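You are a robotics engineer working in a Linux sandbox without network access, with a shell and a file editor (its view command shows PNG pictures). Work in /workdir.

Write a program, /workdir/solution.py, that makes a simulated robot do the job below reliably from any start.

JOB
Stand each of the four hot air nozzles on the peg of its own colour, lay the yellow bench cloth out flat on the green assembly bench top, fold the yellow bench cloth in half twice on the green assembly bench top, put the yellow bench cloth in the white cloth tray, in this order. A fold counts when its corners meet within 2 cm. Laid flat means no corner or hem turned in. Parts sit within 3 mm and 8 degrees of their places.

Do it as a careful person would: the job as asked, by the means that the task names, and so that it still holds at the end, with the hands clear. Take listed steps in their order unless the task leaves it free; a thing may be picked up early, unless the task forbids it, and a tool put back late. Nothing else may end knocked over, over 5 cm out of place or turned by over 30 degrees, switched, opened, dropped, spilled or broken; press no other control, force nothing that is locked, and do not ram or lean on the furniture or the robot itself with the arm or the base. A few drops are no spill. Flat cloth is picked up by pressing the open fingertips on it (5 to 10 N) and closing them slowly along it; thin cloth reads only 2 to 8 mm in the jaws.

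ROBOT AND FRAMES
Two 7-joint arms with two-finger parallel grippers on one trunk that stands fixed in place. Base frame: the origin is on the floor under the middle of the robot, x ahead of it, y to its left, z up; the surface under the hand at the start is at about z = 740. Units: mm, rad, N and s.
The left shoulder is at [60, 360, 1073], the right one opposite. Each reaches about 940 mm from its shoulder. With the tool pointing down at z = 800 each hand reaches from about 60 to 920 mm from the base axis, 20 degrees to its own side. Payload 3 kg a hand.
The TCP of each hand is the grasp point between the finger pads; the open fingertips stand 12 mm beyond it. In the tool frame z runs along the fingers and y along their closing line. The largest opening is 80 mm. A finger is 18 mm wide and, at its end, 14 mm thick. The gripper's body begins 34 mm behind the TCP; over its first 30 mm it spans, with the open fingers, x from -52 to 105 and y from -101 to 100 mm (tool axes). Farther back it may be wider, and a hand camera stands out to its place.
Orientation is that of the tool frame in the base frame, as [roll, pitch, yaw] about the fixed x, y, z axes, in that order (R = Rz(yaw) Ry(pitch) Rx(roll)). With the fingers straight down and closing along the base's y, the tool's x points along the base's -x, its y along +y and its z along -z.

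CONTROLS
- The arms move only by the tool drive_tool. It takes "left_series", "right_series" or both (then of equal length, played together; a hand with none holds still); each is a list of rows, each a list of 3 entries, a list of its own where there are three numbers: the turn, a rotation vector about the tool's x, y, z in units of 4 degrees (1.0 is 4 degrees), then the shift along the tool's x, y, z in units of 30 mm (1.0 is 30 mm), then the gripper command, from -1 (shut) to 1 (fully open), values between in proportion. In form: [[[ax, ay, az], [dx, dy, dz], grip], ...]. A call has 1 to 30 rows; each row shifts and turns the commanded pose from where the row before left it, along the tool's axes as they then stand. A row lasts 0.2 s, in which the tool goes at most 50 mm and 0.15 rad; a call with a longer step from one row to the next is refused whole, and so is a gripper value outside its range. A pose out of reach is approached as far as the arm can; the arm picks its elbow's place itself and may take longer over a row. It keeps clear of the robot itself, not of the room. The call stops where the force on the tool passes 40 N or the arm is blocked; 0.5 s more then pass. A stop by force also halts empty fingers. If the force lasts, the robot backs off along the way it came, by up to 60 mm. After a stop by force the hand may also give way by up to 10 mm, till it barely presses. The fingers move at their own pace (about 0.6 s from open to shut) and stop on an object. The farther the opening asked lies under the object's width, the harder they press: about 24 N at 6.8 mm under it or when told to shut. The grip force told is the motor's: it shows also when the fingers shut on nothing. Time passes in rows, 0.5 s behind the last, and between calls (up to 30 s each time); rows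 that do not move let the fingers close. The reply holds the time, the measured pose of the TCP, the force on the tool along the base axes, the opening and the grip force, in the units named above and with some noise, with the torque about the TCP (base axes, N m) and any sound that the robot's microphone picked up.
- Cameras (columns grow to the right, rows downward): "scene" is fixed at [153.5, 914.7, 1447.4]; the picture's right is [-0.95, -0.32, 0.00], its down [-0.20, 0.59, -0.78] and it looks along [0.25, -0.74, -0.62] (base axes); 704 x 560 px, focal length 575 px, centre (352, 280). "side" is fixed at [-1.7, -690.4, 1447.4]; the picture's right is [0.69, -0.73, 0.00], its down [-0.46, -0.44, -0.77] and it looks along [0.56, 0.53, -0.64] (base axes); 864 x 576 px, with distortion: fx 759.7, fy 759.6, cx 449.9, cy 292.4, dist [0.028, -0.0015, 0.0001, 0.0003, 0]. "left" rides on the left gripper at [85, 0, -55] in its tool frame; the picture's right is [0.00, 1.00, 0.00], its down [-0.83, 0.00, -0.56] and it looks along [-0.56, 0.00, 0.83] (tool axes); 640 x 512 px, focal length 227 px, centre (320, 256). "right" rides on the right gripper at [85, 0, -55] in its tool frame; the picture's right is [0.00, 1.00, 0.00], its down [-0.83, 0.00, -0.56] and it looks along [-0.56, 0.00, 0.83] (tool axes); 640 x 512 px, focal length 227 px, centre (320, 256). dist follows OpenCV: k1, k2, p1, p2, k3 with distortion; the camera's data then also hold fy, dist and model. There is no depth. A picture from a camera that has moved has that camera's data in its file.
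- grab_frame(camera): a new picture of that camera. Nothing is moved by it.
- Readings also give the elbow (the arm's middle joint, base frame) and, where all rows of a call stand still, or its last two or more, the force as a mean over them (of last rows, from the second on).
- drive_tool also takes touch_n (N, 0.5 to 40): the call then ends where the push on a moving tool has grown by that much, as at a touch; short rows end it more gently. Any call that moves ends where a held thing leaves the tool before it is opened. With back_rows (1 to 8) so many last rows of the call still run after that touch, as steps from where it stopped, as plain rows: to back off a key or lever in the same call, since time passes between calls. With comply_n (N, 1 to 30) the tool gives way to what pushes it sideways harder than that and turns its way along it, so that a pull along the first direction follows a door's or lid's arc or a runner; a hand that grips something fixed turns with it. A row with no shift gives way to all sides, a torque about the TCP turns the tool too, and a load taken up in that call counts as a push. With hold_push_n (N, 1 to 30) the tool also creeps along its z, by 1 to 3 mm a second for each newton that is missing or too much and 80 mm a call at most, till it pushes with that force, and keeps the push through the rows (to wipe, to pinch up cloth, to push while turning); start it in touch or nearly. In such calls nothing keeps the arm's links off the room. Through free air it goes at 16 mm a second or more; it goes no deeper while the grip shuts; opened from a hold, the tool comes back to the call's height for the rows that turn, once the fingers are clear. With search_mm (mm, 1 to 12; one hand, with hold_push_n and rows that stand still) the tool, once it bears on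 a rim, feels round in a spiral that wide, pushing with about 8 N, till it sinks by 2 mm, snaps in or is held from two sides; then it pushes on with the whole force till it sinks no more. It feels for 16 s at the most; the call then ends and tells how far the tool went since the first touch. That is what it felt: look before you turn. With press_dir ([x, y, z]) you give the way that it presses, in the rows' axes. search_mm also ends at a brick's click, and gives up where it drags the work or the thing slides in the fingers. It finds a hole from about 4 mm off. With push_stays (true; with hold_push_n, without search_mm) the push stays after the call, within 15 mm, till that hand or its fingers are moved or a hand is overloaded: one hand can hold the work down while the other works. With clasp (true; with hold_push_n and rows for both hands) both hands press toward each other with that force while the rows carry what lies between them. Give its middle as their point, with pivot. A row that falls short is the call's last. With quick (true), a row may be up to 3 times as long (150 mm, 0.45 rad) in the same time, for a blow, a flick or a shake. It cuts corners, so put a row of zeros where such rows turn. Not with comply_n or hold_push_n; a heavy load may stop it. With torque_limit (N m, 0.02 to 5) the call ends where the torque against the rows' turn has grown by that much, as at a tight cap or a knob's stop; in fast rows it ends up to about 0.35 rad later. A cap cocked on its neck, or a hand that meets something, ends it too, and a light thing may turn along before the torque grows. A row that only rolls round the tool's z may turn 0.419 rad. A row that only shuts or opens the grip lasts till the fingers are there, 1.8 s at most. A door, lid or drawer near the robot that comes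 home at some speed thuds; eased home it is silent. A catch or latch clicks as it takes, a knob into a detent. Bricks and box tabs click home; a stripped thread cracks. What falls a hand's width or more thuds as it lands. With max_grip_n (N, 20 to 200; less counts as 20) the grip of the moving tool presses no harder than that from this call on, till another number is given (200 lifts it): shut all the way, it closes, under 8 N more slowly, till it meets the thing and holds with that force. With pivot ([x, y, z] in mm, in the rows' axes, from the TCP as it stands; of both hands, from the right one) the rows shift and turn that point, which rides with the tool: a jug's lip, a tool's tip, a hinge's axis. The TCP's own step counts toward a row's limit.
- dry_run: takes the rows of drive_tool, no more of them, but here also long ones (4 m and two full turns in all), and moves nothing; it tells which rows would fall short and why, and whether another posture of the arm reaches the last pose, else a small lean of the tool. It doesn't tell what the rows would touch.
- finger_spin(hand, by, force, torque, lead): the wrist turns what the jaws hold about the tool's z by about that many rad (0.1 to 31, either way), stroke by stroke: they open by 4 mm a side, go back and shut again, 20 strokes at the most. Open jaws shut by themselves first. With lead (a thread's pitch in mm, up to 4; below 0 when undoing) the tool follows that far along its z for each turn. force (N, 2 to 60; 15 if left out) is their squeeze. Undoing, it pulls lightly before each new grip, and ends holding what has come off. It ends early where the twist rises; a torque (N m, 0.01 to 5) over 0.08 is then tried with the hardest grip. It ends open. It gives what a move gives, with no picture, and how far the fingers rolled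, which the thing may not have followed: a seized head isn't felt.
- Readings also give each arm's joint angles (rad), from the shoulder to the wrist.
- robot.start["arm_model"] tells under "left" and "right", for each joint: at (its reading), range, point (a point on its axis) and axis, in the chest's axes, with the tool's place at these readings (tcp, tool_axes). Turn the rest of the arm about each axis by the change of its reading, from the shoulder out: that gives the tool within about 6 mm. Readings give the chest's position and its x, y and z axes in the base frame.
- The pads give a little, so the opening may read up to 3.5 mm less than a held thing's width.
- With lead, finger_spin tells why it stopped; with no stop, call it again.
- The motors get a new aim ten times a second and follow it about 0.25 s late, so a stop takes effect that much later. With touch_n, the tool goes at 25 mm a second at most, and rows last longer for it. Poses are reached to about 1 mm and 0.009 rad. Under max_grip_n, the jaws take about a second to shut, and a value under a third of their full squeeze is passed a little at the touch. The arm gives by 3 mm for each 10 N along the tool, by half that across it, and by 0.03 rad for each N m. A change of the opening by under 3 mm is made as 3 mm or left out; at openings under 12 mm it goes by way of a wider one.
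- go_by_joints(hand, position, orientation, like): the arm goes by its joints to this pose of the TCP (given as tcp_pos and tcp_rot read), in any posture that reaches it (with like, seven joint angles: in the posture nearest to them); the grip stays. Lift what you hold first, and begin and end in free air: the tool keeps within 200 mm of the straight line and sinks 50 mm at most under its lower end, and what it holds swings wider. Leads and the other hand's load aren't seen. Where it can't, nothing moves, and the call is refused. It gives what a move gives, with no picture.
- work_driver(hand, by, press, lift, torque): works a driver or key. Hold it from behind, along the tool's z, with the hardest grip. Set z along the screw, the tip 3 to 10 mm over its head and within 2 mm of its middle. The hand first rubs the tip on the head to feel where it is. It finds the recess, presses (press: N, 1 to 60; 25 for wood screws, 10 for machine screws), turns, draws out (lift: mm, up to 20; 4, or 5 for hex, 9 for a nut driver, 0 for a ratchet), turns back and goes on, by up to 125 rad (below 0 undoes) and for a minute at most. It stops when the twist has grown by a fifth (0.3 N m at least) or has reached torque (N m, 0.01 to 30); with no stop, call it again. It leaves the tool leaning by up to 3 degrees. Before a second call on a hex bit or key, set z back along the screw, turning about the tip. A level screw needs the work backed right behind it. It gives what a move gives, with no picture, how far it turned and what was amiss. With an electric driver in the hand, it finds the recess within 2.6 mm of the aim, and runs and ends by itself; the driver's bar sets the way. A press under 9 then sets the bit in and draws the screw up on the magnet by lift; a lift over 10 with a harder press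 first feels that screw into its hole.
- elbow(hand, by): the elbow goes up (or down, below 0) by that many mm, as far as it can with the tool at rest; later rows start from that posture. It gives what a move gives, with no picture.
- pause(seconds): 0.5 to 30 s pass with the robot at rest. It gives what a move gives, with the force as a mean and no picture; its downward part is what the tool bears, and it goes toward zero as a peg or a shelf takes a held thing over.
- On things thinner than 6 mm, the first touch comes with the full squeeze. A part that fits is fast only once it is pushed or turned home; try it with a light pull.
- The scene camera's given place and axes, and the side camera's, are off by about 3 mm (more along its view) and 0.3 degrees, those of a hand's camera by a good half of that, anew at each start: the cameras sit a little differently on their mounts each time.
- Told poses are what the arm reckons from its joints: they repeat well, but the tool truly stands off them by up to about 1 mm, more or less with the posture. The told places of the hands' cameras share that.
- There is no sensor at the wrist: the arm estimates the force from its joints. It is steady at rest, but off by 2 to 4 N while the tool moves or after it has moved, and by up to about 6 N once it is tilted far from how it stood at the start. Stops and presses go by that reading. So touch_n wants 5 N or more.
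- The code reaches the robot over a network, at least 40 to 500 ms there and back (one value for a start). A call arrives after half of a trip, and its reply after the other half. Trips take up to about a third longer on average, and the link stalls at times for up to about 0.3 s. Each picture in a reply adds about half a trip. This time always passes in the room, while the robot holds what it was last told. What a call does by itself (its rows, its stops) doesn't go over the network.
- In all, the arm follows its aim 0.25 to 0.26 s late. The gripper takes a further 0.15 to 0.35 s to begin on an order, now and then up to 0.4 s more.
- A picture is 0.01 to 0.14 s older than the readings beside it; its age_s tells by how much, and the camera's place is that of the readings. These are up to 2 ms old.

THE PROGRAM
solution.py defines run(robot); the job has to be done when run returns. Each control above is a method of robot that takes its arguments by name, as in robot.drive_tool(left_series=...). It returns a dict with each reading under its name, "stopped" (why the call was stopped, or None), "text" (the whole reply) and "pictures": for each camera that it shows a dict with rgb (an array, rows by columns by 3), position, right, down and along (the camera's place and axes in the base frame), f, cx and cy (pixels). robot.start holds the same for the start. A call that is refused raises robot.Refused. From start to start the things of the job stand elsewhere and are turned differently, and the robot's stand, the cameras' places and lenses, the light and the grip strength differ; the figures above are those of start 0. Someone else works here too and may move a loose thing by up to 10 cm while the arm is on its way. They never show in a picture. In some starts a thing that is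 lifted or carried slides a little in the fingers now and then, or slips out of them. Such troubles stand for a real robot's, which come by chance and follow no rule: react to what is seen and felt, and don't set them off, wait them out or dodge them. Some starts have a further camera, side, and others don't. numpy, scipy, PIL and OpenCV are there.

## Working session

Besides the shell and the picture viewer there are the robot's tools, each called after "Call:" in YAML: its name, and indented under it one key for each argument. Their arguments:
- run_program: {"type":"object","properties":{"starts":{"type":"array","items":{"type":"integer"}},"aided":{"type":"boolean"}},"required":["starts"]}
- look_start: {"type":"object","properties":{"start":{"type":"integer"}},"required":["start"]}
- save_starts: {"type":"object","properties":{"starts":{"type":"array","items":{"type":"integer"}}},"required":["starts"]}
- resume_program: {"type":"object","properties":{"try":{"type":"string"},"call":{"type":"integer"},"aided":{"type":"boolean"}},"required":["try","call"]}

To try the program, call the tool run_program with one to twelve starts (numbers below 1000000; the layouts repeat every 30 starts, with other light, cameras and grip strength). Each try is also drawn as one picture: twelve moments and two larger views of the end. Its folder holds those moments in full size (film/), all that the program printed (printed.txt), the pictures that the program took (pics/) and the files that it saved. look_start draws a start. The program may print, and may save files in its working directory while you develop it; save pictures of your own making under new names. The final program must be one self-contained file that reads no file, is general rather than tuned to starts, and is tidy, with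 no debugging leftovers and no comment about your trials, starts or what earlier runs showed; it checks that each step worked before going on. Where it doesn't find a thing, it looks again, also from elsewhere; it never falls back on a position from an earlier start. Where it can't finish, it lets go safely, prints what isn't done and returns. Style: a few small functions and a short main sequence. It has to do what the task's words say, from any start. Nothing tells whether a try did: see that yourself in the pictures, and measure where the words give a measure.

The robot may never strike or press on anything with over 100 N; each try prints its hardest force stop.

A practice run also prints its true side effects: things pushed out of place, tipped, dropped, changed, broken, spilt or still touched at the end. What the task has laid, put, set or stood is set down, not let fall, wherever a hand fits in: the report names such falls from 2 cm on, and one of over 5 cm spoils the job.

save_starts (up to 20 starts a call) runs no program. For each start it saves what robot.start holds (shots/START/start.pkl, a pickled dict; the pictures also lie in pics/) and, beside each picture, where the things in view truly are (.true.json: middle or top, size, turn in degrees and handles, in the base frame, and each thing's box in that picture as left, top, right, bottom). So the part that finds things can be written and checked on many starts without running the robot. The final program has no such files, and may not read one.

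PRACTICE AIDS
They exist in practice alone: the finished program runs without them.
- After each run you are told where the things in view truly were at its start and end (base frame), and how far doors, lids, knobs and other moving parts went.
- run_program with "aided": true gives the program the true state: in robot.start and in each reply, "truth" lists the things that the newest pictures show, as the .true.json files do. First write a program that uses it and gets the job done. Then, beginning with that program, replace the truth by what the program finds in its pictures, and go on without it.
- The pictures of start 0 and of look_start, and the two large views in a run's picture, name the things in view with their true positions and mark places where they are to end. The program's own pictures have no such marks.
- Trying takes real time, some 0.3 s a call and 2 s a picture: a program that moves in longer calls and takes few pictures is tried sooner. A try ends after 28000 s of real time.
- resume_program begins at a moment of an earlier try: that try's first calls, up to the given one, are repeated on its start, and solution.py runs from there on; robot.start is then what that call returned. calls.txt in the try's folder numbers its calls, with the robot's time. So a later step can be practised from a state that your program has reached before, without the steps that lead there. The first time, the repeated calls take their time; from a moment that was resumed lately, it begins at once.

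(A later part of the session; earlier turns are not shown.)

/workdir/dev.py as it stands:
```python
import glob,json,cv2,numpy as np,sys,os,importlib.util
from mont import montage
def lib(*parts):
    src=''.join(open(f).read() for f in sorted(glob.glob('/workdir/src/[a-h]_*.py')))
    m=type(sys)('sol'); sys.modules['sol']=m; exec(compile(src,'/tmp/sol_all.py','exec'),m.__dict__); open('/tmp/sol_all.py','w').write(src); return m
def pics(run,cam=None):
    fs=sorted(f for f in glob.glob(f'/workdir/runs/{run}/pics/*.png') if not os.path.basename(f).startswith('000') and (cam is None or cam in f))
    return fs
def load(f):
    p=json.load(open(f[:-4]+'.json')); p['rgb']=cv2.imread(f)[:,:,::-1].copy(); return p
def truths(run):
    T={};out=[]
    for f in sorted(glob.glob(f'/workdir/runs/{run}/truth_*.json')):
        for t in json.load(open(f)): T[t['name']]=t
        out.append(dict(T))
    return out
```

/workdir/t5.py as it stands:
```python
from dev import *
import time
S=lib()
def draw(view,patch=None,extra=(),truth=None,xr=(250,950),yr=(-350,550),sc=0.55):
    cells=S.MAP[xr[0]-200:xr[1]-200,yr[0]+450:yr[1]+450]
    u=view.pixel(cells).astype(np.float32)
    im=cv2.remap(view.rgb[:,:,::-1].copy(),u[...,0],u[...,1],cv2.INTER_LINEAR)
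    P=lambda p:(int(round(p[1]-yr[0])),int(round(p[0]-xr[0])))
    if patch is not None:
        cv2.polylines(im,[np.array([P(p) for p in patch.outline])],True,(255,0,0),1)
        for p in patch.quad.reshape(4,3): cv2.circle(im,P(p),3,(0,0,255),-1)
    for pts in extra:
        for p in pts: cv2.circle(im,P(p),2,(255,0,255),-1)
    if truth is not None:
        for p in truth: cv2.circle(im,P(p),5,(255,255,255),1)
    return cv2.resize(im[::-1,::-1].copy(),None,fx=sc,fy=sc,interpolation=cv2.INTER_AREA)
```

```bash
cd /workdir && cat src/dbg.py src/x7.py src/x14.py src/x15.py src/x18.py mk6.sh cs.py cv.py cz.py ed.py; ls runs 2>/dev/null | tail -5; ls
```

```text
# ---- development only
import time, pickle, json, traceback
T0=time.time(); LOG=open('log.txt','w'); SPY=None
def log(*a): print(*a,file=LOG,flush=True)
def why(t):
    if not t: return ''
    for k,v in (('changed by as much','TOUCH'),('left the tool','LEFT-TOOL'),('passed its limit','FORCE-STOP'),('it sank','SANK')):
        if k in t: return v+t[10:18]
    return t[:120]
def short(x):
    if isinstance(x,np.ndarray): return str(np.round(x,2 if abs(x).max()<1.01 else 1).tolist()) if x.size<=24 else f'arr{x.shape}'
    if isinstance(x,(float,np.floating)): return f'{x:.1f}'
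    if isinstance(x,dict): return '{'+', '.join(f'{k}:{short(v)}' for k,v in x.items())+'}'
    if isinstance(x,(list,tuple)): return (type(x).__name__ if hasattr(x,'_fields') else '')+'('+', '.join(map(short,x))+')'
    if isinstance(x,(str,int,bool,np.bool_,np.integer,type(None))): return str(x)
    return type(x).__name__
def trace(*names):
    for n in names:
        def wrapf(f,n=n):
            def g(*a,**k):
                r=f(*a,**k); log(f'   > {n}',*[short(x) for x in a if isinstance(x,str)],'=',short(r)[:600]); return r
            return g
        globals()[n]=wrapf(globals()[n])
def where(): return ' < '.join(f'{f.name}:{f.lineno}' for f in traceback.extract_tb(__import__('sys').exc_info()[2])[::-1] if f.name not in('g','run'))
class Spy:
    cloth_on=False; noz_on=False
    def __init__(s,robot):
        global SPY; SPY=s
        s.r=robot; s.Refused=robot.Refused; s.start=robot.start; s.truth={}; s.n=0
        if 'left_tcp_pos' not in s.start: s.start=robot.pause(seconds=0.5)
        s.last=s.start; s.note(robot.start)
    def note(s,rep):
        for t in rep.get('truth') or []: s.truth[t['name']]=t
    def __getattr__(s,name):
        f=getattr(s.r,name)
        def call(**kw):
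            rep=f(**kw); s.n+=1; s.note(rep)
            if name=='grab_frame':
                tr=rep.get('truth') or []
                log(f"[{time.time()-T0:4.0f}] #{s.n} pic {kw['camera']}",*[f"cloth {np.array(t['own_corners']).astype(int).tolist()} {t['lies_open']}" for t in tr if 'own_corners' in t and s.cloth_on],*[f"{t['name'][:3]} {np.array(t['centre']).astype(int).tolist()} t{t['tilt']}" for t in tr if t['name'].endswith('nozzle') and s.noz_on])
                if tr: json.dump(tr,open(f'truth_{s.n:03d}.json','w'))
            elif name=='dry_run':
                if 'every row is in reach' not in rep: log(f"#{s.n} dry:",rep['text'][:200].replace('\n',' '))
            else:
                s.last=rep
                hands=[h for h in HANDS if h+'_series' in kw or kw.get('hand')==h] or HANDS
                ex={k:v for k,v in rep.items() if k not in('stopped','text','t','truth','pictures','stops so far') and not k.startswith(('stopped in','left_','right_','chest','left joints','right joints'))}
                log(f"[{time.time()-T0:4.0f}] #{s.n} t={rep['t']} {name[:5]} {why(rep.get('stopped'))}",*[f"|{h[0]} {rep[h+'_tcp_pos']} F{rep[h+'_force']} o{rep[h+'_opening']} q{np.round(rep[h+'_joint angles'],1).tolist()}" for h in hands],ex or '')
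            return rep
        return call
import sys
def announce(*names):
    for n in names:
        def wrapf(f,n=n):
            def g(*a,**k):
                log(f"STEP {n} t={SPY.last['t']} #{SPY.n}",*[short(x) for x in a if isinstance(x,(str,int,float))]); return f(*a,**k)
            return g
        globals()[n]=wrapf(globals()[n])
def meet():
    t=SPY.truth.get('yellow bench cloth')
    if not t or 'own_corners' not in t: return ''
    c=np.array(t['own_corners']); d=np.linalg.norm(c[:,None]-c,axis=-1)[np.triu_indices(4,1)]
    return 'meet '+str(np.sort(d).round().astype(int).tolist())
_fc,_pd=find_cloth,put_down
def find_cloth(rig,lane):
    SPY.cloth_on=True; SPY.noz_on=False
    p=_fc(rig,lane)
    log('   SEE box',short(np.array(p.box)),'mid',short(p.middle[:2]),'area',len(p.cells),'flaw',round(p.hem_flaw(0)),round(p.hem_flaw(1)),'L',short(np.linalg.norm(p.quad[1]-p.quad[0],axis=-1)),'W',short(np.linalg.norm(p.quad[:,1]-p.quad[:,0],axis=-1)),[i for i in range(3) if p.is_folded(i)],meet(),SPY.truth.get('yellow bench cloth',{}).get('lies_open'))
    if SPY.last['t']>CAP: raise Trouble('cap')
    return p
def put_down(*a):
    if sys.exc_info()[0]: log('SLIPPED',where())
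    return _pd(*a)
trace('find_rack','find_nozzle','look_closely','best_grasp','lower_until_touch','put_aside')
announce('rack_nozzles','put_cloth_away','take_diagonal','take_short_hem','spread','lay_out','smooth','fold_once','fold_again','stow','withdraw')
_fl=find_lane
def find_lane(rig,site):
    l=_fl(rig,site); log('   NOTE lane',short(l[:3])); return l
_tt=take_tip
def take_tip(rig,*a):
    h=_tt(rig,*a); log('   NOTE',h[0]+str(round(hand_line(rig)[1]) if rig.holds(OTHER[h]) else '')); return h
CAP=9999; NOZ=True
_rn=rack_nozzles
def rack_nozzles(rig,site): return _rn(rig,site) if NOZ else site
def calibrate(rig,rack,_c=calibrate): NOZ and _c(rig,rack)
final_run=run
def run(robot):
    spy=Spy(robot); spy.noz_on=True
    try: final_run(spy)
    except Exception: log(traceback.format_exc()); print(traceback.format_exc()[-400:])
def corners(tag,turn):
    c=np.array(SPY.truth['yellow bench cloth']['own_corners']); d=c[:,None]-c
    m=at_height(hand_line(RIG)[0],740)
    s=f"{tag} meet {np.linalg.norm(d,axis=-1).max():.0f} {((c-m)@vec(heading(turn),heading(turn+90),UP).T).round().astype(int).tolist()} o{RIG.opening('left')},{RIG.opening('right')}"
    log('   NOTE',s.replace(', ',',')); print(s.replace(', ',','))
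def fold(rig, grips, hang, end, direction):
    global RIG; RIG=rig
    before=np.array(SPY.truth['yellow bench cloth']['own_corners']); 
    l,r=grips['left'][0].p,grips['right'][0].p; t=bearing(l-r)-90
    s='before '+str(((before-at_height((l+r)/2,740))@vec(heading(t),heading(t+90),UP).T).round().astype(int).tolist()).replace(', ',','); log('   NOTE',s); print(s)
    pinch(rig, grips)
    middle, span, turn = hand_line(rig)
    places = landing(end, heading(direction), hang, 50)
    carry_line(rig, span + 3, [at_height(middle, places[0][2])], turn, 30); rig.look('right'); corners(f'hung{rig.aim["left"].p[2]-752:.0f}',turn)
    carry_line(rig, span + 3, places, wrap(direction, 0, 180), 30)
    release(rig, HANDS, 8 * heading(direction)); rig.look('right'); corners('laid',direction)
def run(robot):
    spy=Spy(robot); spy.cloth_on=True; rig=Rig(spy); lane=Lane(350.,-75.2,Tray(469,276.1,-13.8),np.array([[0,0,-999,1.]]))
    try:
        patch=cloth_patch(View(robot.start['pictures']['left']))
        fold_again(rig,lane,double_grips(patch))
        p=find_cloth(rig,lane); print(p.box)
    except Exception: log(traceback.format_exc()); print(traceback.format_exc()[-400:])
def frame(l,r):
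    t=bearing(l-r)-90; c=np.array(SPY.truth['yellow bench cloth']['own_corners'])
    return (c-at_height((l+r)/2,740))@vec(heading(t),heading(t+90),UP).T
def pinch(rig,grips):
    grips={h:g.at_height(752-PRESS) for h,(g,_) in grips.items()}
    l,r=grips['left'].p,grips['right'].p; a=frame(l,r)
    rig.move({h:[g.at_height(830),g.moved(22*UP),g.but(step=5)] for h,g in grips.items()}); print('F',rig.reading['left_force'][2],rig.reading['right_force'][2])
    s=rig.move({h:[g.but(jaw=0)]*2 for h,g in grips.items()},**OPT)
    rig.look('right'); b=frame(l,r)
    print(rig.opening('left'),rig.opening('right'),'F',rig.reading['right_force'][2],why(s),'moved U far/near',(b-a)[[0,1],0].round(),'L',(b-a)[[3,2],0].round(),'side',(b-a)[[0,1,3,2],1].round())
    hold(rig, {hand: [rig.aim[hand].moved(25 * UP, step=13,jaw=0)] for hand in grips})
def release(rig,hands,shift=np.zeros(3),jaw=40,_r=release):
    ahead=unit(shift)
    rig.move({h:[(p:=rig.aim[h].moved(36*ahead,jaw=80,step=10)),p,p.moved(45*ahead,step=12),p.moved(45*ahead+100*UP,step=30)] for h in hands})
#!/bin/sh
# mk6.sh "x7 x14 x15" "extra"
cd /workdir; cat src/[a-h]_*.py src/dbg.py > solution.py; for x in $1; do cat src/$x.py >> solution.py; done; printf "%b\n" "$2" >> solution.py; python3 -m py_compile solution.py; date
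# compact cloth summary: python3 cs.py 'RUNGLOB' [from_call]
import sys,glob,re
lo=int(sys.argv[2]) if len(sys.argv)>2 else 0; hi=int(sys.argv[3]) if len(sys.argv)>3 else 9999
for d in sorted(glob.glob('/workdir/runs/'+sys.argv[1])):
    print('==',d.split('/')[-1]); line='';n=0;last=''
    def flush():
        global line
        if line and lo<=n<=hi: print(line)
        line=''
    for l in open(d+'/log.txt'):
        l=l.rstrip(); m=re.match(r'\[ *(\d+)\] #(\d+)',l)
        if m: n=int(m[2]); last=l[:24]
        if l.startswith('   SEE'):
            flush(); l=re.sub(r'(?<!\b0)\.\d(?!\d*$)','',l).replace(', ',','); l=l.replace('   SEE box ','').replace('corners ','c').replace('area ','A')
            if not re.search(r'A(1[012]\d{4}|6\d{4}|3[0-6]\d{3}) ',l): l=re.sub(r' flaw.*(?= \S+$)','',l)
            line=f'#{n} {l}'
        elif l.startswith('STEP'):
            w=l.split(); 
            if w[1]!='lay_out': line+=' '+w[1].replace('take_','')+(':'+w[4][:2] if len(w)>4 else '')
        elif l.startswith('SLIPPED'): line+=f' SLIP#{n}['+'<'.join(x for x in re.findall(r'(\w+):\d+',l) if x not in('lay_out','put_cloth_away'))+']'
        elif l.startswith('   NOTE') or l.startswith('Traceback'): line+=' '+l.strip().replace(', ',',').replace('NOTE ','')
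        elif 'take_tip' in l and l.startswith('   >'): line+=' '+l.split('(')[1][0]+('+' if 'True' in l else '-')
        elif 'FORCE-STOP' in l: line+=f' F#{n}'
        elif 'LEFT-TOOL' in l: line+=f' lost#{n}'
        elif 'out of reach' in l:
            t='J'+re.search(r'joint ([\d, ]+) at',l)[1].replace(' ','') if 'joint' in l else 'arm' if 'other arm' in l else 'far'
            t=' '+re.search(r"'(\w)\w+ hand out",l)[1]+t
            if not line.endswith(t): line+=t
    flush(); print('  ',last)
# python3 cv.py SCALE COLS run[:firstcall:lastcall] ... : ortho montage of the cloth pictures
from dev import *
from t5 import draw,S
def cloth_truth(run):
    out=[]
    for l in open(f'/workdir/runs/{run}/log.txt'):
        if ' pic ' in l:
            n=int(l.split('#')[1].split()[0])
            out.append((n,eval(l.split('cloth ')[1].split(']]')[0]+']]') if 'cloth' in l else None,l.split()[-1]))
    return out
def tiles(run,sel,sc=0.4,**k):
    ims=[];lab=[]
    for f,(n,T,op) in zip(pics(run),cloth_truth(run)):
        if not sel(n): continue
        v=S.View(load(f)); p=S.cloth_patch(v)
        ims.append(draw(v,p,truth=T,sc=sc,**k));lab.append(f'{run[:3]}/{run[9:]} #{n} {os.path.basename(f)[4]} {op}')
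    return ims,lab
if __name__=='__main__':
    I=[];L=[]
    sc=float(sys.argv[1]);cols=int(sys.argv[2]); yr=eval(os.environ.get('Y','-300,400')); xr=eval(os.environ.get('X','300,920'))
    for a in sys.argv[3:]:
        r,*x=a.split(':')
        sel=(lambda n:True) if not x else (lambda n:n in map(int,x[0].split(','))) if len(x)==1 else (lambda n:int(x[0])<=n<=int(x[1]))
        i,l=tiles(r,sel,sc=sc,xr=xr,yr=yr); I+=i;L+=l
    montage(I,'view/a.png',cols,labels=L); print(len(I))
# python3 cz.py RUN COLS [x0,y0,x1,y1] [scale]: crops of the hand pictures
from dev import *
run=sys.argv[1]; cols=int(sys.argv[2]); box=eval(sys.argv[3]) if len(sys.argv)>3 else (140,150,500,440); sc=float(sys.argv[4]) if len(sys.argv)>4 else 1.3
fs=pics(run); n=int(os.environ.get('N',99)); fs=fs[-n:]
I=[cv2.resize(cv2.imread(f)[box[1]:box[3],box[0]:box[2]],None,fx=sc,fy=sc,interpolation=cv2.INTER_CUBIC) for f in fs]
montage(I,'view/a.png',cols,labels=[os.path.basename(f) for f in fs]); print(len(I))
def sub(s,a,b):
    assert s.count(a)==1,(s.count(a),a); return s.replace(a,b)
def cut(s,a,b,new=''):
    i=s.index(a); j=s.index(b,i); return s[:i]+new+s[j:]
045_start3
045_start7
046_start7
047_start10
048_start10
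__pycache__
allp.py
an1.py
cs.py
csum.sh
cv.py
cz.py
dev.py
ed.py
fing.py
lay.py
mk.sh
mk4.sh
mk5.sh
mk6.sh
mock.py
mont.py
nsum.sh
pics
runs
shots
solution.py
src
start0
summ.py
t1.py
t2.py
t3.py
t4.py
t5.py
view
vis.py
```

```bash
cd /workdir && cat src/b_noz_see.py src/c_noz_do.py
```

```text
# ---------------------------------------------------------------- finding pegs and nozzles

TUBE_RADIUS = {"blue": 7.0, "green": 4.6, "yellow": 3.3, "red": 2.2}
COLLAR_RADIUS = 13.0
PANEL_Z, RACK_Z, PEG_Z = 748.0, 760.0, 772.0
PEG_PITCH, DOT_TO_PEG = 44.0, 22.0


class Nozzle(NamedTuple):
    colour: str
    base: np.ndarray
    axis: np.ndarray

    @property
    def standing(self):
        return self.axis[2] > 0.8

    def point(self, height):
        return self.base + height * self.axis


class Rack(NamedTuple):
    """The middle of the row of pegs, and the bearing of the side that faces away from their colour dots."""
    x: float
    y: float
    turn: float

    def point(self, x, y, z=RACK_Z):
        return vec(self.x, self.y, z) + x * heading(self.turn) + y * heading(self.turn + 90)

    def peg(self, colour):
        return self.point(0, (list(TUBE_RADIUS).index(colour) - 1.5) * PEG_PITCH)

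    def dot(self, colour):
        return self.peg(colour) - DOT_TO_PEG * heading(self.turn)

    def covers(self, points, margin=0.0):
        offsets = points - self.point(-4, 0)
        return (abs(offsets @ heading(self.turn)) < 26 + margin) & (abs(offsets @ heading(self.turn + 90)) < 88 + margin)

    def carries(self, nozzle):
        offset = nozzle.base - self.peg(nozzle.colour)
        return nozzle.standing and length(offset[:2]) < 6 and offset[2] < 6


class Site(NamedTuple):
    """The rack as last seen, and as first seen across the far end of its panel."""
    rack: Rack
    panel: Rack

    def floor(self, points):
        """The height of what carries a thing at these places."""
        offsets = points - self.panel.point(-54, 0)
        on_panel = (abs(offsets @ heading(self.panel.turn)) < 98) & (abs(offsets @ heading(self.panel.turn + 90)) < 103)
        return np.select([self.rack.covers(points), on_panel], [RACK_Z, PANEL_Z], BENCH_Z)


def nozzle_skin(colour):
    """Patches of a nozzle's surface: place and area vector about its own axis, and whether they are collar."""
    tube = TUBE_RADIUS[colour]
    outline = vec([0, 0], [COLLAR_RADIUS, 0], [COLLAR_RADIUS, 16], [12.5, 19], [tube, 31], [tube, 43], [0, 43])
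    angles = np.radians(np.arange(0, 360, 15))
    out = np.stack([np.cos(angles), np.sin(angles), 0 * angles], -1)
    places, areas, collar = [], [], []
    for index, (start, end) in enumerate(zip(outline, outline[1:])):
        count = int(np.ceil(length(end - start) / 1.6))
        dr, dh = (end - start) / count
        for share in (np.arange(count) + 0.5) / count:
            radius, height = start + share * (end - start)
            places.append(radius * out + height * UP)
            areas.append((dh * out - dr * UP) * radius * np.radians(15))
            collar += [index < 2] * len(out)
    return np.concatenate(places), np.concatenate(areas), np.array(collar)


def resting(guesses, site):
    """Bases and axes for guesses of the collar's middle (x, y, height over its rest), bearing and lean."""
    frames = Rotation.from_euler("ZY", guesses[:, 3:], degrees=True).as_matrix()
    axes = frames[:, :, 2]
    middles = guesses[:, :3].copy()
    middles[:, 2] += site.floor(middles) + 8 * abs(axes[:, 2]) + COLLAR_RADIUS * np.hypot(axes[:, 0], axes[:, 1])
    return middles - 8 * axes, frames


def nozzle_match(views, colour, skin, bases, frames):
    """The area, summed over the views, in which each placed nozzle agrees with the pictures."""
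    places, areas, collar = skin
    points = bases[:, None] + places @ frames.transpose(0, 2, 1)
    facing = areas @ frames.transpose(0, 2, 1)
    total = 0
    for view in views:
        sight = view.place - points
        seen = np.maximum((facing * sight).sum(-1) / np.linalg.norm(sight, axis=-1), 0)
        total += (seen[:, collar] * view.sample(view.cues[colour], points[:, collar])).sum(1)
        total += (seen[:, ~collar] * view.sample(view.cues["metal"], points[:, ~collar])).sum(1) * 0.4
    return total


def climb(score, guesses, spread, low, high, rounds=8):
    """Random search that narrows round the best guesses. Returns the best one and its score."""
    dice = np.random.default_rng(0)
    for narrowing in 0.65 ** np.arange(rounds):
        guesses = np.clip(guesses, low, high)
        scores = score(guesses)
        best = guesses[np.argsort(-scores)[:5]]
        guesses = np.r_[best, np.repeat(best, 8, 0) + dice.normal(size=(8 * len(best), len(spread))) * spread * narrowing]
    return best[0], scores.max()


def fit_nozzle(views, colour, near, site, may_lie=True):
    """The standing or lying nozzle near a place that explains the pictures best, and its match."""
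    skin = nozzle_skin(colour)
    x, y = near[:2]

    def search(guesses, spread, leans, rise):
        low, high = vec(x - 25, y - 25, -2, -720, leans[0]), vec(x + 25, y + 25, rise, 720, leans[1])
        return climb(lambda g: nozzle_match(views, colour, skin, *resting(g, site)), vec(*guesses), spread, low, high)

    shifts = list(product((-8, 0, 8), repeat=2))
    found = [search([(x + dx, y + dy, 0, 0, 0) for dx, dy in shifts], vec(4, 4, 2, 0, 0), (0, 0),
                    12 if site.rack.covers(near) else 2)]
    if may_lie:
        spread = vec(3, 3, 1, 12, 5)
        guess, match = search([(x + dx, y + dy, 0, turn, 102) for dx, dy in shifts for turn in range(0, 360, 30)],
                              spread, (90, 113), 3)
        found += [(guess, match), search([guess + vec(0, 0, 0, turn, 0) for turn in range(160, 201, 10)], spread, (90, 113), 3)]
    guess, match = max(found, key=lambda result: result[1])
    bases, frames = resting(guess[None], site)
    return Nozzle(colour, bases[0], frames[0, :, 2]), match


def is_bare(views, rack, colour):
    """Whether the coloured top of this peg shows."""
    top = at_height(rack.peg(colour), PEG_Z) + 4 * vec([1, 0, 0], [-1, 0, 0], [0, 1, 0], [0, -1, 0])
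    return sum(view.sample(view.cues[colour], top).mean() for view in views) > -0.3


def find_nozzle(views, colour, site):
    """The nozzle of this colour, or None if the views do not show it."""
    peg = site.rack.peg(colour)
    places = []
    for view in views:
        for place in view.on_level(blobs(view, colour, 756, 25, 1100), 756):
            if length(place - peg) < 420 and all(length(place - other) > 14 for other in places):
                places.append(place)
    fits = [fit_nozzle(views, colour, place, site) for place in places if length(place - peg) > 32]
    fits = [fit for fit in fits if length(fit[0].point(8) - peg) > 24]
    if not is_bare(views, site.rack, colour):
        fits.append(fit_nozzle(views, colour, peg, site, may_lie=False))
    nozzle, match = max(fits, key=lambda fit: fit[1], default=(None, 0))
    return nozzle if match > 120 else None


def dot_row(view):
    """The pixels of the rack's colour dots, by colour, if at least three show in their even row."""
    dots = [(rank, colour, pixel, view.on_level(pixel, RACK_Z))
            for rank, colour in enumerate(TUBE_RADIUS) for pixel in blobs(view, colour, RACK_Z, 15, 120)]
    rows = [{}]
    for (first, _, _, start), (second, _, _, end) in product(dots, repeat=2):
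        step = (end - start) / max(second - first, 1)
        if second > first and abs(length(step) - PEG_PITCH) < 2.5:
            rows.append({colour: pixel for rank, colour, pixel, place in dots
                         if length(start + (rank - first) * step - place) < 4})
    row = max(rows, key=len)
    return row if len(row) >= 3 else {}


def dot_misfit(rack, view, row):
    return np.concatenate([view.pixel(rack.dot(colour)) - pixel for colour, pixel in row.items()])


def find_rack(rig, near):
    """The rack and a view of it: first from close over the given place, then from higher up."""
    for shift in ((20, 0, 0), (-60, 0, 40), (60, 80, 40), (60, -80, 40), (-40, -90, 60), (-40, 90, 60), (0, 0, 120)):
        rig.travel("right", Pose(at_height(near, 900) + shift))
        view = rig.look("right")
        if row := dot_row(view):
            middle = view.on_level(vec(*row.values()), RACK_Z).mean(0)
            return Rack(*least_squares(lambda v: dot_misfit(Rack(*v), view, row), [*middle[:2], 0]).x), view
    raise Trouble("the nozzle rack was not found")


def calibrate(rig, rack):
    """Finds the true seat of the right hand's camera from views all round the rack's dots."""
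    sights = []
    for yaw in (-60, 30, 120):
        rig.go("right", Pose(rack.point(-DOT_TO_PEG, 0, 880) - 25 * heading(yaw), yaw))
        view = rig.look("right")
        if row := dot_row(view):
            sights.append((view.picture, row))

    def misfit(values):
        seen = [dot_misfit(Rack(*values[6:]), View(picture, values[:6]), row) / 0.3 for picture, row in sights]
        return np.concatenate([*seen, values[:3] / 1.5, values[3:6] / 0.15])

    fit = least_squares(misfit, [0] * 6 + list(rack), loss="soft_l1")
    if np.abs(fit.fun).max() < 10:
        rig.mount["right"] = fit.x[:6]


def find_site(rig):
    """Searches the bench before the right shoulder for the rack."""
    rack, _ = find_rack(rig, SHOULDER["right"] + vec(480, 30, 0))
    calibrate(rig, rack)
    return Site(rack, rack)


def survey(rig, site):
    """The site and its nozzles as they are now. Adds views from other sides while a nozzle is missing."""
    rack, view = find_rack(rig, site.rack.point(0, 0))
    site, views = site._replace(rack=rack), [view]
    for x, y, z, yaw in ((-90, -70, 930, 90), (-20, 0, 940, 180), (80, -40, 960, 120), (-130, 0, 960, 0),
                         (-60, 60, 980, -70), (0, -60, 1060, 60)):
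        rig.travel("right", Pose(site.panel.point(x, y, z), yaw, 3))
        views.append(rig.look("right"))
        if len(views) > 2:
            nozzles = [find_nozzle(views[-3:], colour, site) for colour in TUBE_RADIUS]
            if all(nozzles):
                break
    return site, [nozzle for nozzle in nozzles if nozzle]


# ---------------------------------------------------------------- putting the nozzles on their pegs

CARRY_Z = 845.0
GRIP_HEIGHT = 15.0


def obstacles(site, nozzles):
    """Balls (x, y, z, radius) that stand for the rack, the panel's edge and the nozzles."""
    balls = [(*site.rack.point(x, y, RACK_Z - 7), 7) for x in (-23, 15) for y in range(-81, 82, 9)]
    balls += [(*site.panel.point(x, y, PANEL_Z - 4), 4) for x in (-145, 37) for y in range(-96, 97, 8)]
    balls += [(*site.panel.point(x, y, PANEL_Z - 4), 4) for x in range(-145, 38, 8) for y in (-96, 96)]
    balls += [(*nozzle.point(height), radius) for nozzle in nozzles for height, radius in ((8, 15), (24, 9), (37, 7))]
    return vec(*balls)


def clearance(pose, balls):
    """The least gap between the hand (fingertips, fingers, body, block, camera) and the balls."""
    half = pose.jaw / 2
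    low = vec([-10, half, -10], [-12, half, -36], [-22, 0, -130], [-53, 0, -90], [70, 0, -90])
    high = vec([10, half + 15, 12], [12, half + 27, -10], [22, 101, -34], [-22, 20, -45], [115, 18, -46])
    local = (balls[:, :3] - pose.p) @ pose.axes
    local[:, 1] = abs(local[:, 1])
    outside = np.maximum(np.maximum(low[:, None] - local, local - high[:, None]), 0)
    return float((np.linalg.norm(outside, axis=-1) - balls[:, 3]).min())


def best_grasp(nozzle, site, balls):
    """The grasp with the most room, on the collar unless a lying nozzle is too crowded there."""
    floor = float(site.floor(nozzle.point(8)))
    if nozzle.standing:
        place = at_height(nozzle.base, max(nozzle.base[2] - 2, floor) + GRIP_HEIGHT)
        choices = [Pose(place, yaw, jaw=40) for yaw in range(0, 180, 10)]
        return max(choices, key=lambda pose: min(clearance(pose, balls), 12) - abs(pose.yaw - 90) / 100)
    yaws = [yaw for yaw in bearing(nozzle.axis) + vec(-180, 0, 180, 360) if -80 < yaw < 180]
    tube_jaw = max(2 * TUBE_RADIUS[nozzle.colour] + 10, 16)
    by_collar = [Pose(at_height(nozzle.point(GRIP_HEIGHT), floor + 18), yaw, jaw=jaw) for yaw in yaws for jaw in (40, 34)]
    by_tube = [Pose(at_height(nozzle.point(39), floor + 14.5), yaw, jaw=tube_jaw) for yaw in yaws]
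    grasp = max(by_collar, key=lambda pose: min(clearance(pose, balls), 2))
    fallback = max(by_tube, key=lambda pose: clearance(pose, balls))
    return fallback if clearance(grasp, balls) < min(-3, clearance(fallback, balls)) else grasp


def look_closely(rig, nozzle, yaw, site):
    """The nozzle as seen from nearby, from two sides; None if it is no longer there."""
    views = []
    for turn in (yaw + 80 if yaw < 110 else yaw - 80, yaw):
        rig.go("right", eased(Pose(at_height(nozzle.point(15), CARRY_Z), turn)))
        views.append(rig.look("right"))
    seen, _ = fit_nozzle(views, nozzle.colour, nozzle.point(8), site)
    skin, frame = nozzle_skin(seen.colour), Rotation.align_vectors(seen.axis, UP)[0].as_matrix()
    there = nozzle_match(views[-1:], seen.colour, skin, seen.base[None], frame[None])[0] > 40
    peg_only = length(seen.point(8) - site.rack.peg(seen.colour)) < 24 and is_bare(views, site.rack, seen.colour)
    return seen if there and not peg_only else None


def shut(rig, hand):
    """Shuts the fingers where they are and returns the width that they hold."""
    closed = rig.aim[hand].but(jaw=0)
    rig.go(hand, closed, closed)
    return rig.opening(hand)


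def carry(rig, *poses, **options):
    """Moves the right hand with what it holds, and tells if that has shifted in the fingers or left them."""
    width = rig.opening("right")
    rig.go("right", *(pose.but(jaw=0) for pose in poses), **options)
    if abs(rig.opening("right") - width) > 2:
        raise Slipped


def pick(rig, grasp):
    """Takes a nozzle and lifts it."""
    above = eased(grasp.at_height(CARRY_Z))
    rig.go("right", above, above.towards(grasp, 0.5).but(step=25))
    rig.go("right", grasp.but(step=5), touch_n=8)
    least = 22 if grasp.jaw > 30 else 2
    if rig.measured("right").p[2] > grasp.p[2] + 3 or not least < shut(rig, "right") < 29:
        let_go(rig, grasp.jaw)
        raise Slipped
    carry(rig, above.towards(grasp, 0.7).but(step=10), above.but(step=25))


def let_go(rig, jaw=40):
    """Opens the right hand and takes it up out of the way."""
    pose = rig.aim["right"].but(jaw=jaw)
    rig.go("right", pose, pose, pose.backed(25, step=12), eased(Pose(at_height(pose.p, CARRY_Z + 20), pose.yaw, jaw=jaw)))


def free_place(site, balls):
    """A place on the bench beyond the panel with room to lean the hand both ways."""
    places = [Pose(site.panel.point(150, y, BENCH_Z + 18), 90, jaw=0) for y in (10, -30, 60, 110)]
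    return max(places, key=lambda pose: min(20, *(clearance(pose.but(tilt=tilt), balls) for tilt in (-50, 0, 35))))


def lower_until_touch(rig, pose, start=20):
    """Comes down on to the pose from above; returns how far above it the held thing touched."""
    carry(rig, pose.moved(start * UP, step=25))
    carry(rig, pose.but(step=4), touch_n=7)
    return rig.measured("right").p[2] - pose.p[2]


def put_aside(rig, place):
    """Sets whatever the right hand still holds down at the free place."""
    if 2 < rig.opening("right") < 30 and rig.aim["right"].jaw == 0:
        rig.go("right", eased(rig.aim["right"].at_height(CARRY_Z + 25, step=20)), place.at_height(CARRY_Z + 25))
        rig.go("right", place.at_height(BENCH_Z + 60))
        rig.go("right", place.at_height(BENCH_Z + 14, step=5), touch_n=7)
    let_go(rig)


def stand_up(rig, nozzle, grasp, site, place):
    """Lays the held nozzle down, takes it again leaning over its tip, and turns it on to its collar."""
    tip_ahead = nozzle.axis @ heading(grasp.yaw) > 0
    over_tip, over_collar = (-50, 35) if tip_ahead else (33, -52)
    shift = (nozzle.point(GRIP_HEIGHT) - grasp.p) @ heading(grasp.yaw) * heading(place.yaw)
    carry(rig, place.at_height(CARRY_Z))
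    lower_until_touch(rig, place.at_height(BENCH_Z + grasp.p[2] - site.floor(nozzle.point(8))))
    loose = place.moved(shift, jaw=38)
    rig.go("right", rig.aim["right"].but(jaw=38), loose.but(step=8), loose.but(tilt=over_tip))
    if shut(rig, "right") > 22:
        turned = place.but(tilt=over_collar)
        carry(rig, rig.aim["right"].moved(25 * UP, step=15), turned.moved(25 * UP))
        lower_until_touch(rig, turned.at_height(BENCH_Z + 16), 14)
    let_go(rig, 46)


def put_on_peg(rig, colour, rack):
    """Slides the held nozzle on to its peg, feeling for the peg if the rim lands on it."""
    over = Pose(at_height(rack.peg(colour), CARRY_Z), rack.turn + 90)
    carry(rig, over)
    view = rig.look("right")
    pegs = view.on_level(blobs(view, colour, PEG_Z - 6, 200, 520), PEG_Z - 6)
    pegs = [peg for peg in pegs if length((peg - over.p)[:2]) < 12]
    if not pegs:
        raise Slipped
    seat = over.but(p=at_height(pegs[0], RACK_Z + GRIP_HEIGHT))
    if 6 < lower_until_touch(rig, seat.moved(-2 * UP), 26) < 22:
        carry(rig, rig.aim["right"], rig.aim["right"], hold_push_n=10, search_mm=5)
    if rig.measured("right").p[2] > seat.p[2] + 6:
        raise Slipped
    let_go(rig, 38)


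def rack_nozzles(rig, site):
    """Puts nozzles on their pegs, the standing ones first, until all four are seen seated."""
    for _ in range(20):
        site, nozzles = survey(rig, site)
        loose = [nozzle for nozzle in nozzles if not site.rack.carries(nozzle)]
        if not loose and len(nozzles) < len(TUBE_RADIUS):
            raise Trouble("a nozzle was not found")
        if not loose:
            return site
        nozzle = max(loose, key=lambda nozzle: (nozzle.standing, nozzle.base[0]))
        balls = obstacles(site, [other for other in nozzles if other is not nozzle])
        nozzle = look_closely(rig, nozzle, best_grasp(nozzle, site, balls).yaw, site)
        if nozzle is None or site.rack.carries(nozzle):
            continue
        grasp, place = best_grasp(nozzle, site, balls), free_place(site, balls)
        try:
            pick(rig, grasp)
            if nozzle.standing:
                put_on_peg(rig, nozzle.colour, site.rack)
            else:
                stand_up(rig, nozzle, grasp, site, place)
        except Slipped:
            put_aside(rig, place)
    raise Trouble("not all nozzles could be put on their pegs")
```

```bash
cd /workdir && ls runs | tail -32 | tr '\n' ' '; python3 cs.py '045*' | cut -c1-210; python3 cs.py '036*' | cut -c1-210
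```

```text
028_start1 029_start1 030_start1 031_start1 032_start1 033_start1 034_start10 034_start12 034_start14 034_start2 035_start12 035_start14 035_start2 036_start10 036_start12 036_start14 036_start4 037_start12 038_start10 039_start10 040_start10 041_start10 042_start10 043_start10 044_start10 045_start16 045_start19 045_start3 045_start7 046_start7 047_start10 048_start10 == 045_start16
 put_cloth_away lane (374.0,19.5,Tray(593.0,367.4,-13.8))
#8 [183,177,30] mid [535,0.4] A22831 0.17 diagonal l r356 short_hem spread:1 SLIP#36[hold<carry_line<spread]
#43 [417,156,-2] mid [631,109] A45648 0.37 diagonal l r237 l329 r322 l378 short_hem spread:1
#111 [411,297,0.0] mid [641,36] A110728 flaw 21 77 L [389,397] W [283,228] [] meet [242,287,370,381,419,494] 0.89 F#115 spread:1
#124 [399,299,1] mid [659,9] A114421 flaw 22 6 L [383,384] W [277,293] [] meet [282,290,353,355,440,470] 0.91 smooth
#129 [395,300,1] mid [598,7] A115006 flaw 19 4 L [384,376] W [285,293] [] meet [281,292,345,358,434,472] 0.93 smooth
#134 [395,302,2] mid [657,10] A114016 flaw 22 4 L [385,380] W [277,295] [] meet [279,295,345,359,431,476] 0.92 smooth
#139 [394,302,1] mid [596,7] A115284 flaw 19 4 L [385,375] W [285,294] [] meet [282,294,346,359,436,474] 0.92 lost#142 spread:-1
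#151 [419,301,-13] mid [557,-20] A112977 flaw 34 26 L [319,404] W [307,285] [] meet [270,278,279,354,400,494] 0.9 SLIP#155[hold<pinch]
#163 [415,299,-13] mid [555,-16] A109273 flaw 34 27 L [301,399] W [306,289] [] meet [254,274,279,347,399,483] 0.87 SLIP#167[hold<pinch]
#175 [411,299,-13] mid [555,-16] A106628 flaw 34 36 L [280,390] W [304,285] [] meet [235,274,278,333,391,471] 0.85 F#178 spread:1
#187 [385,303,5] mid [661,6] A107104 flaw 20 29 L [357,365] W [283,285] [] meet [241,279,327,381,412,463] 0.85 withdraw
   [1402] #189 t=473.9 driv
== 045_start19
 put_cloth_away lane (372.0,51.5,Tray(647.9,414.6,6.1))
#8 [184,177,-58] mid [569,56] A19794 0.16 diagonal l r335 l364 short_hem spread:1
#51 [428,302,-1] mid [649,56] A123071 flaw 16 13 L [411,401] W [289,289] [] meet [280,283,399,403,487,493] 0.96 smooth
#57 [429,303,-1] mid [589,58] A125217 flaw 11 12 L [412,411] W [300,292] [0] meet [282,295,406,409,497,501] 1.0 fold_once before [[202,145,1],[201,-137,9],[-205,-146,8],[-207,149,4]] hung240 meet 294 [[14,146,4
#69 [307,215,30] mid [552,45] A64405 flaw 99 93 L [297,296] W [201,207] [1] meet [9,14,286,291,293,298] 0.51 fold_again before [[153,-99,6],[-133,-92,11],[-140,-100,1],[158,-93,2]] hung160 meet 48 [[21,-96,44],
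#82 [215,174,-61] mid [630,46] A33859 flaw 173 137 L [198,207] W [126,168] [] meet [1,17,18,27,28,35] 0.27 diagonal l SLIP#91[take_diagonal]
#99 [158,144,12] mid [565,48] A16840 0.13 diagonal l SLIP#108[take_diagonal]
#117 [169,150,16] mid [566,44] A17929 0.14 diagonal l SLIP#126[take_diagonal]
#134 [179,125,20] mid [572,52] A17075 0.13 diagonal r l323 F#158 r385 short_hem spread:1
#179 [400,295,1] mid [664,80] A102057 flaw 81 15 L [337,391] W [232,289] [] meet [240,265,275,373,385,444] 0.78 diagonal l r322 l333 r339 l329 SLIP#230[take_diagonal]
#239 [371,196,-22] mid [679,-80] A48630 0.37 withdraw
   [1798] #241 t=570.7 driv
== 045_start3
 put_cloth_away lane (371.0,48.3,Tray(594.5,396.5,-1.7))
#8 [211,152,80] mid [513,77] A20094 0.16 diagonal l r355 short_hem lost#32 spread:1
#42 [409,261,-0.6] mid [642,63] A97433 0.78 diagonal F#46 l r309 l326 r313 l327 SLIP#94[take_diagonal]
#103 [365,198,-26] mid [675,-74] A52609 0.41 diagonal r l229 r349 short_hem spread:1
#149 [422,251,-4] mid [656,66] A97077 0.78 diagonal l r266 l339 r343 l376 short_hem spread:1 lost#210 SLIP#211[hold<carry_line<spread]
#220 [240,147,6] mid [522,30] A23957 0.18 withdraw
   [1720] #222 t=517.0 driv
== 045_start7
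 put_cloth_away lane (372.0,32.5,Tray(597.9,387.9,-11.6))
#8 [218,182,-84] mid [554,76] A26305 0.21 diagonal l r369 short_hem spread:1
#40 [421,303,-0.5] mid [643,36] A120716 flaw 13 20 L [407,395] W [292,284] [] meet [284,285,391,396,480,491] 0.96 smooth
#45 [423,304,-0.5] mid [588,38] A123732 flaw 8 15 L [408,411] W [299,289] [0] meet [285,295,399,410,493,502] 0.98 fold_once before [[204,145,1],[196,-139,14],[-203,-149,6],[-206,146,7]] hung240 meet 299 [[3,151
#58 [307,212,31] mid [550,28] A63821 flaw 108 93 L [300,297] W [191,204] [] meet [6,21,283,288,297,303] 0.51 diagonal l r211 l361 short_hem spread:1
#104 [411,281,5] mid [679,51] A82710 0.65 diagonal l r405 short_hem spread:1
#136 [392,299,4] mid [669,42] A102363 flaw 27 25 L [333,385] W [279,282] [] meet [266,271,275,376,395,440] 0.8 diagonal l r335 l354 short_hem spread:1
#179 [419,301,-4] mid [653,48] A120430 flaw 9 15 L [402,385] W [291,293] [] meet [280,286,370,393,472,477] 0.95 withdraw
   [1532] #181 t=486.2 driv
== 036_start10
 put_cloth_away lane (350,-75.2,Tray(469.0,276.1,-13.8))
#10 [212,174,-55] mid [444,-2] A23317 0.18 diagonal l r411 short_hem spread:1
#44 [421,262,-3] mid [622,-75] A95863 0.76 diagonal F#48 l r422 short_hem spread:1
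#79 [406,254,1] mid [637,-121] A82833 0.66 diagonal F#83 r F#92 l442 short_hem spread:1
#112 [409,301,4] mid [625,-96] A117998 flaw 14 20 L [397,387] W [288,284] [] meet [269,282,370,387,460,476] 0.95 smooth
#117 [425,300,4] mid [583,-103] A123029 flaw 4 17 L [414,411] W [296,282] [] meet [285,296,411,415,499,511] 0.99 smooth
#121 [426,301,4] mid [612,-99] A123993 flaw 4 4 L [416,414] W [292,293] [0] meet [293,296,414,417,503,515] 1.0 fold_once
#131 [307,212,29] mid [528,-79] A63925 flaw 98 93 L [297,301] W [203,205] [1] meet [6,9,290,295,298,303] 0.51 fold_again
#141 [218,154,-60] mid [466,-115] A31887 flaw 154 162 L [203,209] W [143,140] [2] meet [9,22,25,27,37,38] 0.26 stow
#155 [215,157,-10] mid [460,282] A31464 flaw 158 161 L [208,202] W [140,138] [2] meet [3,21,22,23,30,31] 0.26 lane (350,-75.8,Tray(468.7,274.8,-13.8)) withdraw
   [1343] #159 t=369.4 driv
== 036_start12
 put_cloth_away lane (374.0,29.0,Tray(658.8,393.0,17.7))
#8 [235,167,81] mid [598,84] A26637 0.21 diagonal l r405 short_hem spread:1
#39 [415,299,0.4] mid [642,21] A114465 flaw 28 58 L [408,401] W [272,244] [] meet [241,273,377,405,458,477] 0.91 smooth
#44 [423,299,-0.9] mid [604,25] A121075 flaw 24 23 L [412,392] W [289,275] [] meet [273,273,384,411,468,496] 0.97 smooth
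#49 [426,301,-1] mid [634,26] A123907 flaw 27 5 L [415,403] W [280,295] [] meet [273,297,391,416,481,506] 1.0 smooth
#55 [424,301,-2] mid [598,29] A123556 flaw 23 8 L [415,397] W [290,290] [] meet [275,292,390,416,478,507] 0.99 spread:1
#66 [410,302,-0.3] mid [643,23] A119069 flaw 20 9 L [396,383] W [292,298] [] meet [277,279,372,403,458,494] 0.93 smooth
#71 [419,302,0.4] mid [600,21] A123548 flaw 22 14 L [413,389] W [298,284] [] meet [277,286,386,413,468,508] 0.97 smooth
#76 [425,301,-1] mid [637,22] A124131 flaw 22 6 L [416,394] W [290,293] [] meet [274,295,391,415,479,507] 1.0 smooth F#77
#80 [423,302,-0.8] mid [637,22] A124019 flaw 23 6 L [415,395] W [288,292] [] meet [275,294,389,414,475,508] 1.0 diagonal l r381 l414 short_hem lost#114 spread:1
#124 [411,257,-2] mid [654,68] A84335 0.67 diagonal F#128 l r423 short_hem spread:1
#157 [415,299,-3] mid [650,61] A109353 flaw 26 30 L [368,401] W [278,273] [] meet [263,277,353,399,431,492] 0.87 F#161 spread:-1
#170 [401,316,-1] mid [573,19] A115978 flaw 23 17 L [391,369] W [312,290] [] meet [273,277,354,390,450,474] 0.9 withdraw
   [1554] #172 t=459.0 driv
== 036_start14
 put_cloth_away lane (372.0,77.5,Tray(607.4,440.9,-18.5))
#8 [184,163,23] mid [620,104] A21940 0.17 diagonal l r420 short_hem spread:1
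#39 [419,296,0.7] mid [653,64] A111711 flaw 56 89 L [412,406] W [245,210] [] meet [202,260,370,400,410,483] 0.9 diagonal l r352 l376 r390 F#84 l370 SLIP#88[take_diagonal]
#95 [432,229,-58] mid [655,30] A65857 flaw 205 255 L [440,424] W [100,43] [] meet [103,130,217,227,304,432] 0.5 diagonal r F#107 l409 short_hem SLIP#116[take_short_hem]
#123 [454,227,66] mid [480,77] A55188 0.42 diagonal l r369 F#146 l406 short_hem spread:1
#166 [421,246,-2] mid [660,100] A90669 0.72 diagonal r l345 r445 short_hem spread:1
#212 [365,161,-9] mid [684,228] A34426 flaw 250 200 L [355,313] W [56,104] [] meet [59,140,156,169,213,310] 0.27 withdraw
   [2040] #214 t=544.9 driv
== 036_start4
 put_cloth_away lane (373.0,34.2,Tray(584.0,383.8,7.9))
#8 [220,136,-77] mid [582,55] A20184 0.16 diagonal l r344 F#30 l384 F#42 r432 short_hem spread:1
#64 [432,241,-5] mid [661,55] A90863 0.72 diagonal l r397 l392 F#97 r404 short_hem spread:1
#117 [400,263,-0.8] mid [664,42] A90303 0.71 diagonal r l348 F#140 r419 short_hem SLIP#153[hold<pinch<take_short_hem]
#160 [491,212,-87] mid [497,22] A68413 flaw 91 64 L [488,210] W [219,235] [] meet [166,219,228,349,353,444] 0.55 diagonal F#165 l r343 l365 r333 l324 SLIP#210[take_diagonal]
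#218 [413,128,-40] mid [687,-43] A39105 0.31 withdraw
   [2092] #220 t=557.0 driv
```

```bash
cd /workdir && Y=-260,300 X=330,920 python3 cv.py 0.55 5 045_start16:111,124,139 045_start19:51,179 045_start3:42,149 045_start7:40,104,136 036_start10:44,79,112 036_start12:39,124 036_start14:39,166 036_start4:64,117 036_start12:157
```

```text
20
```

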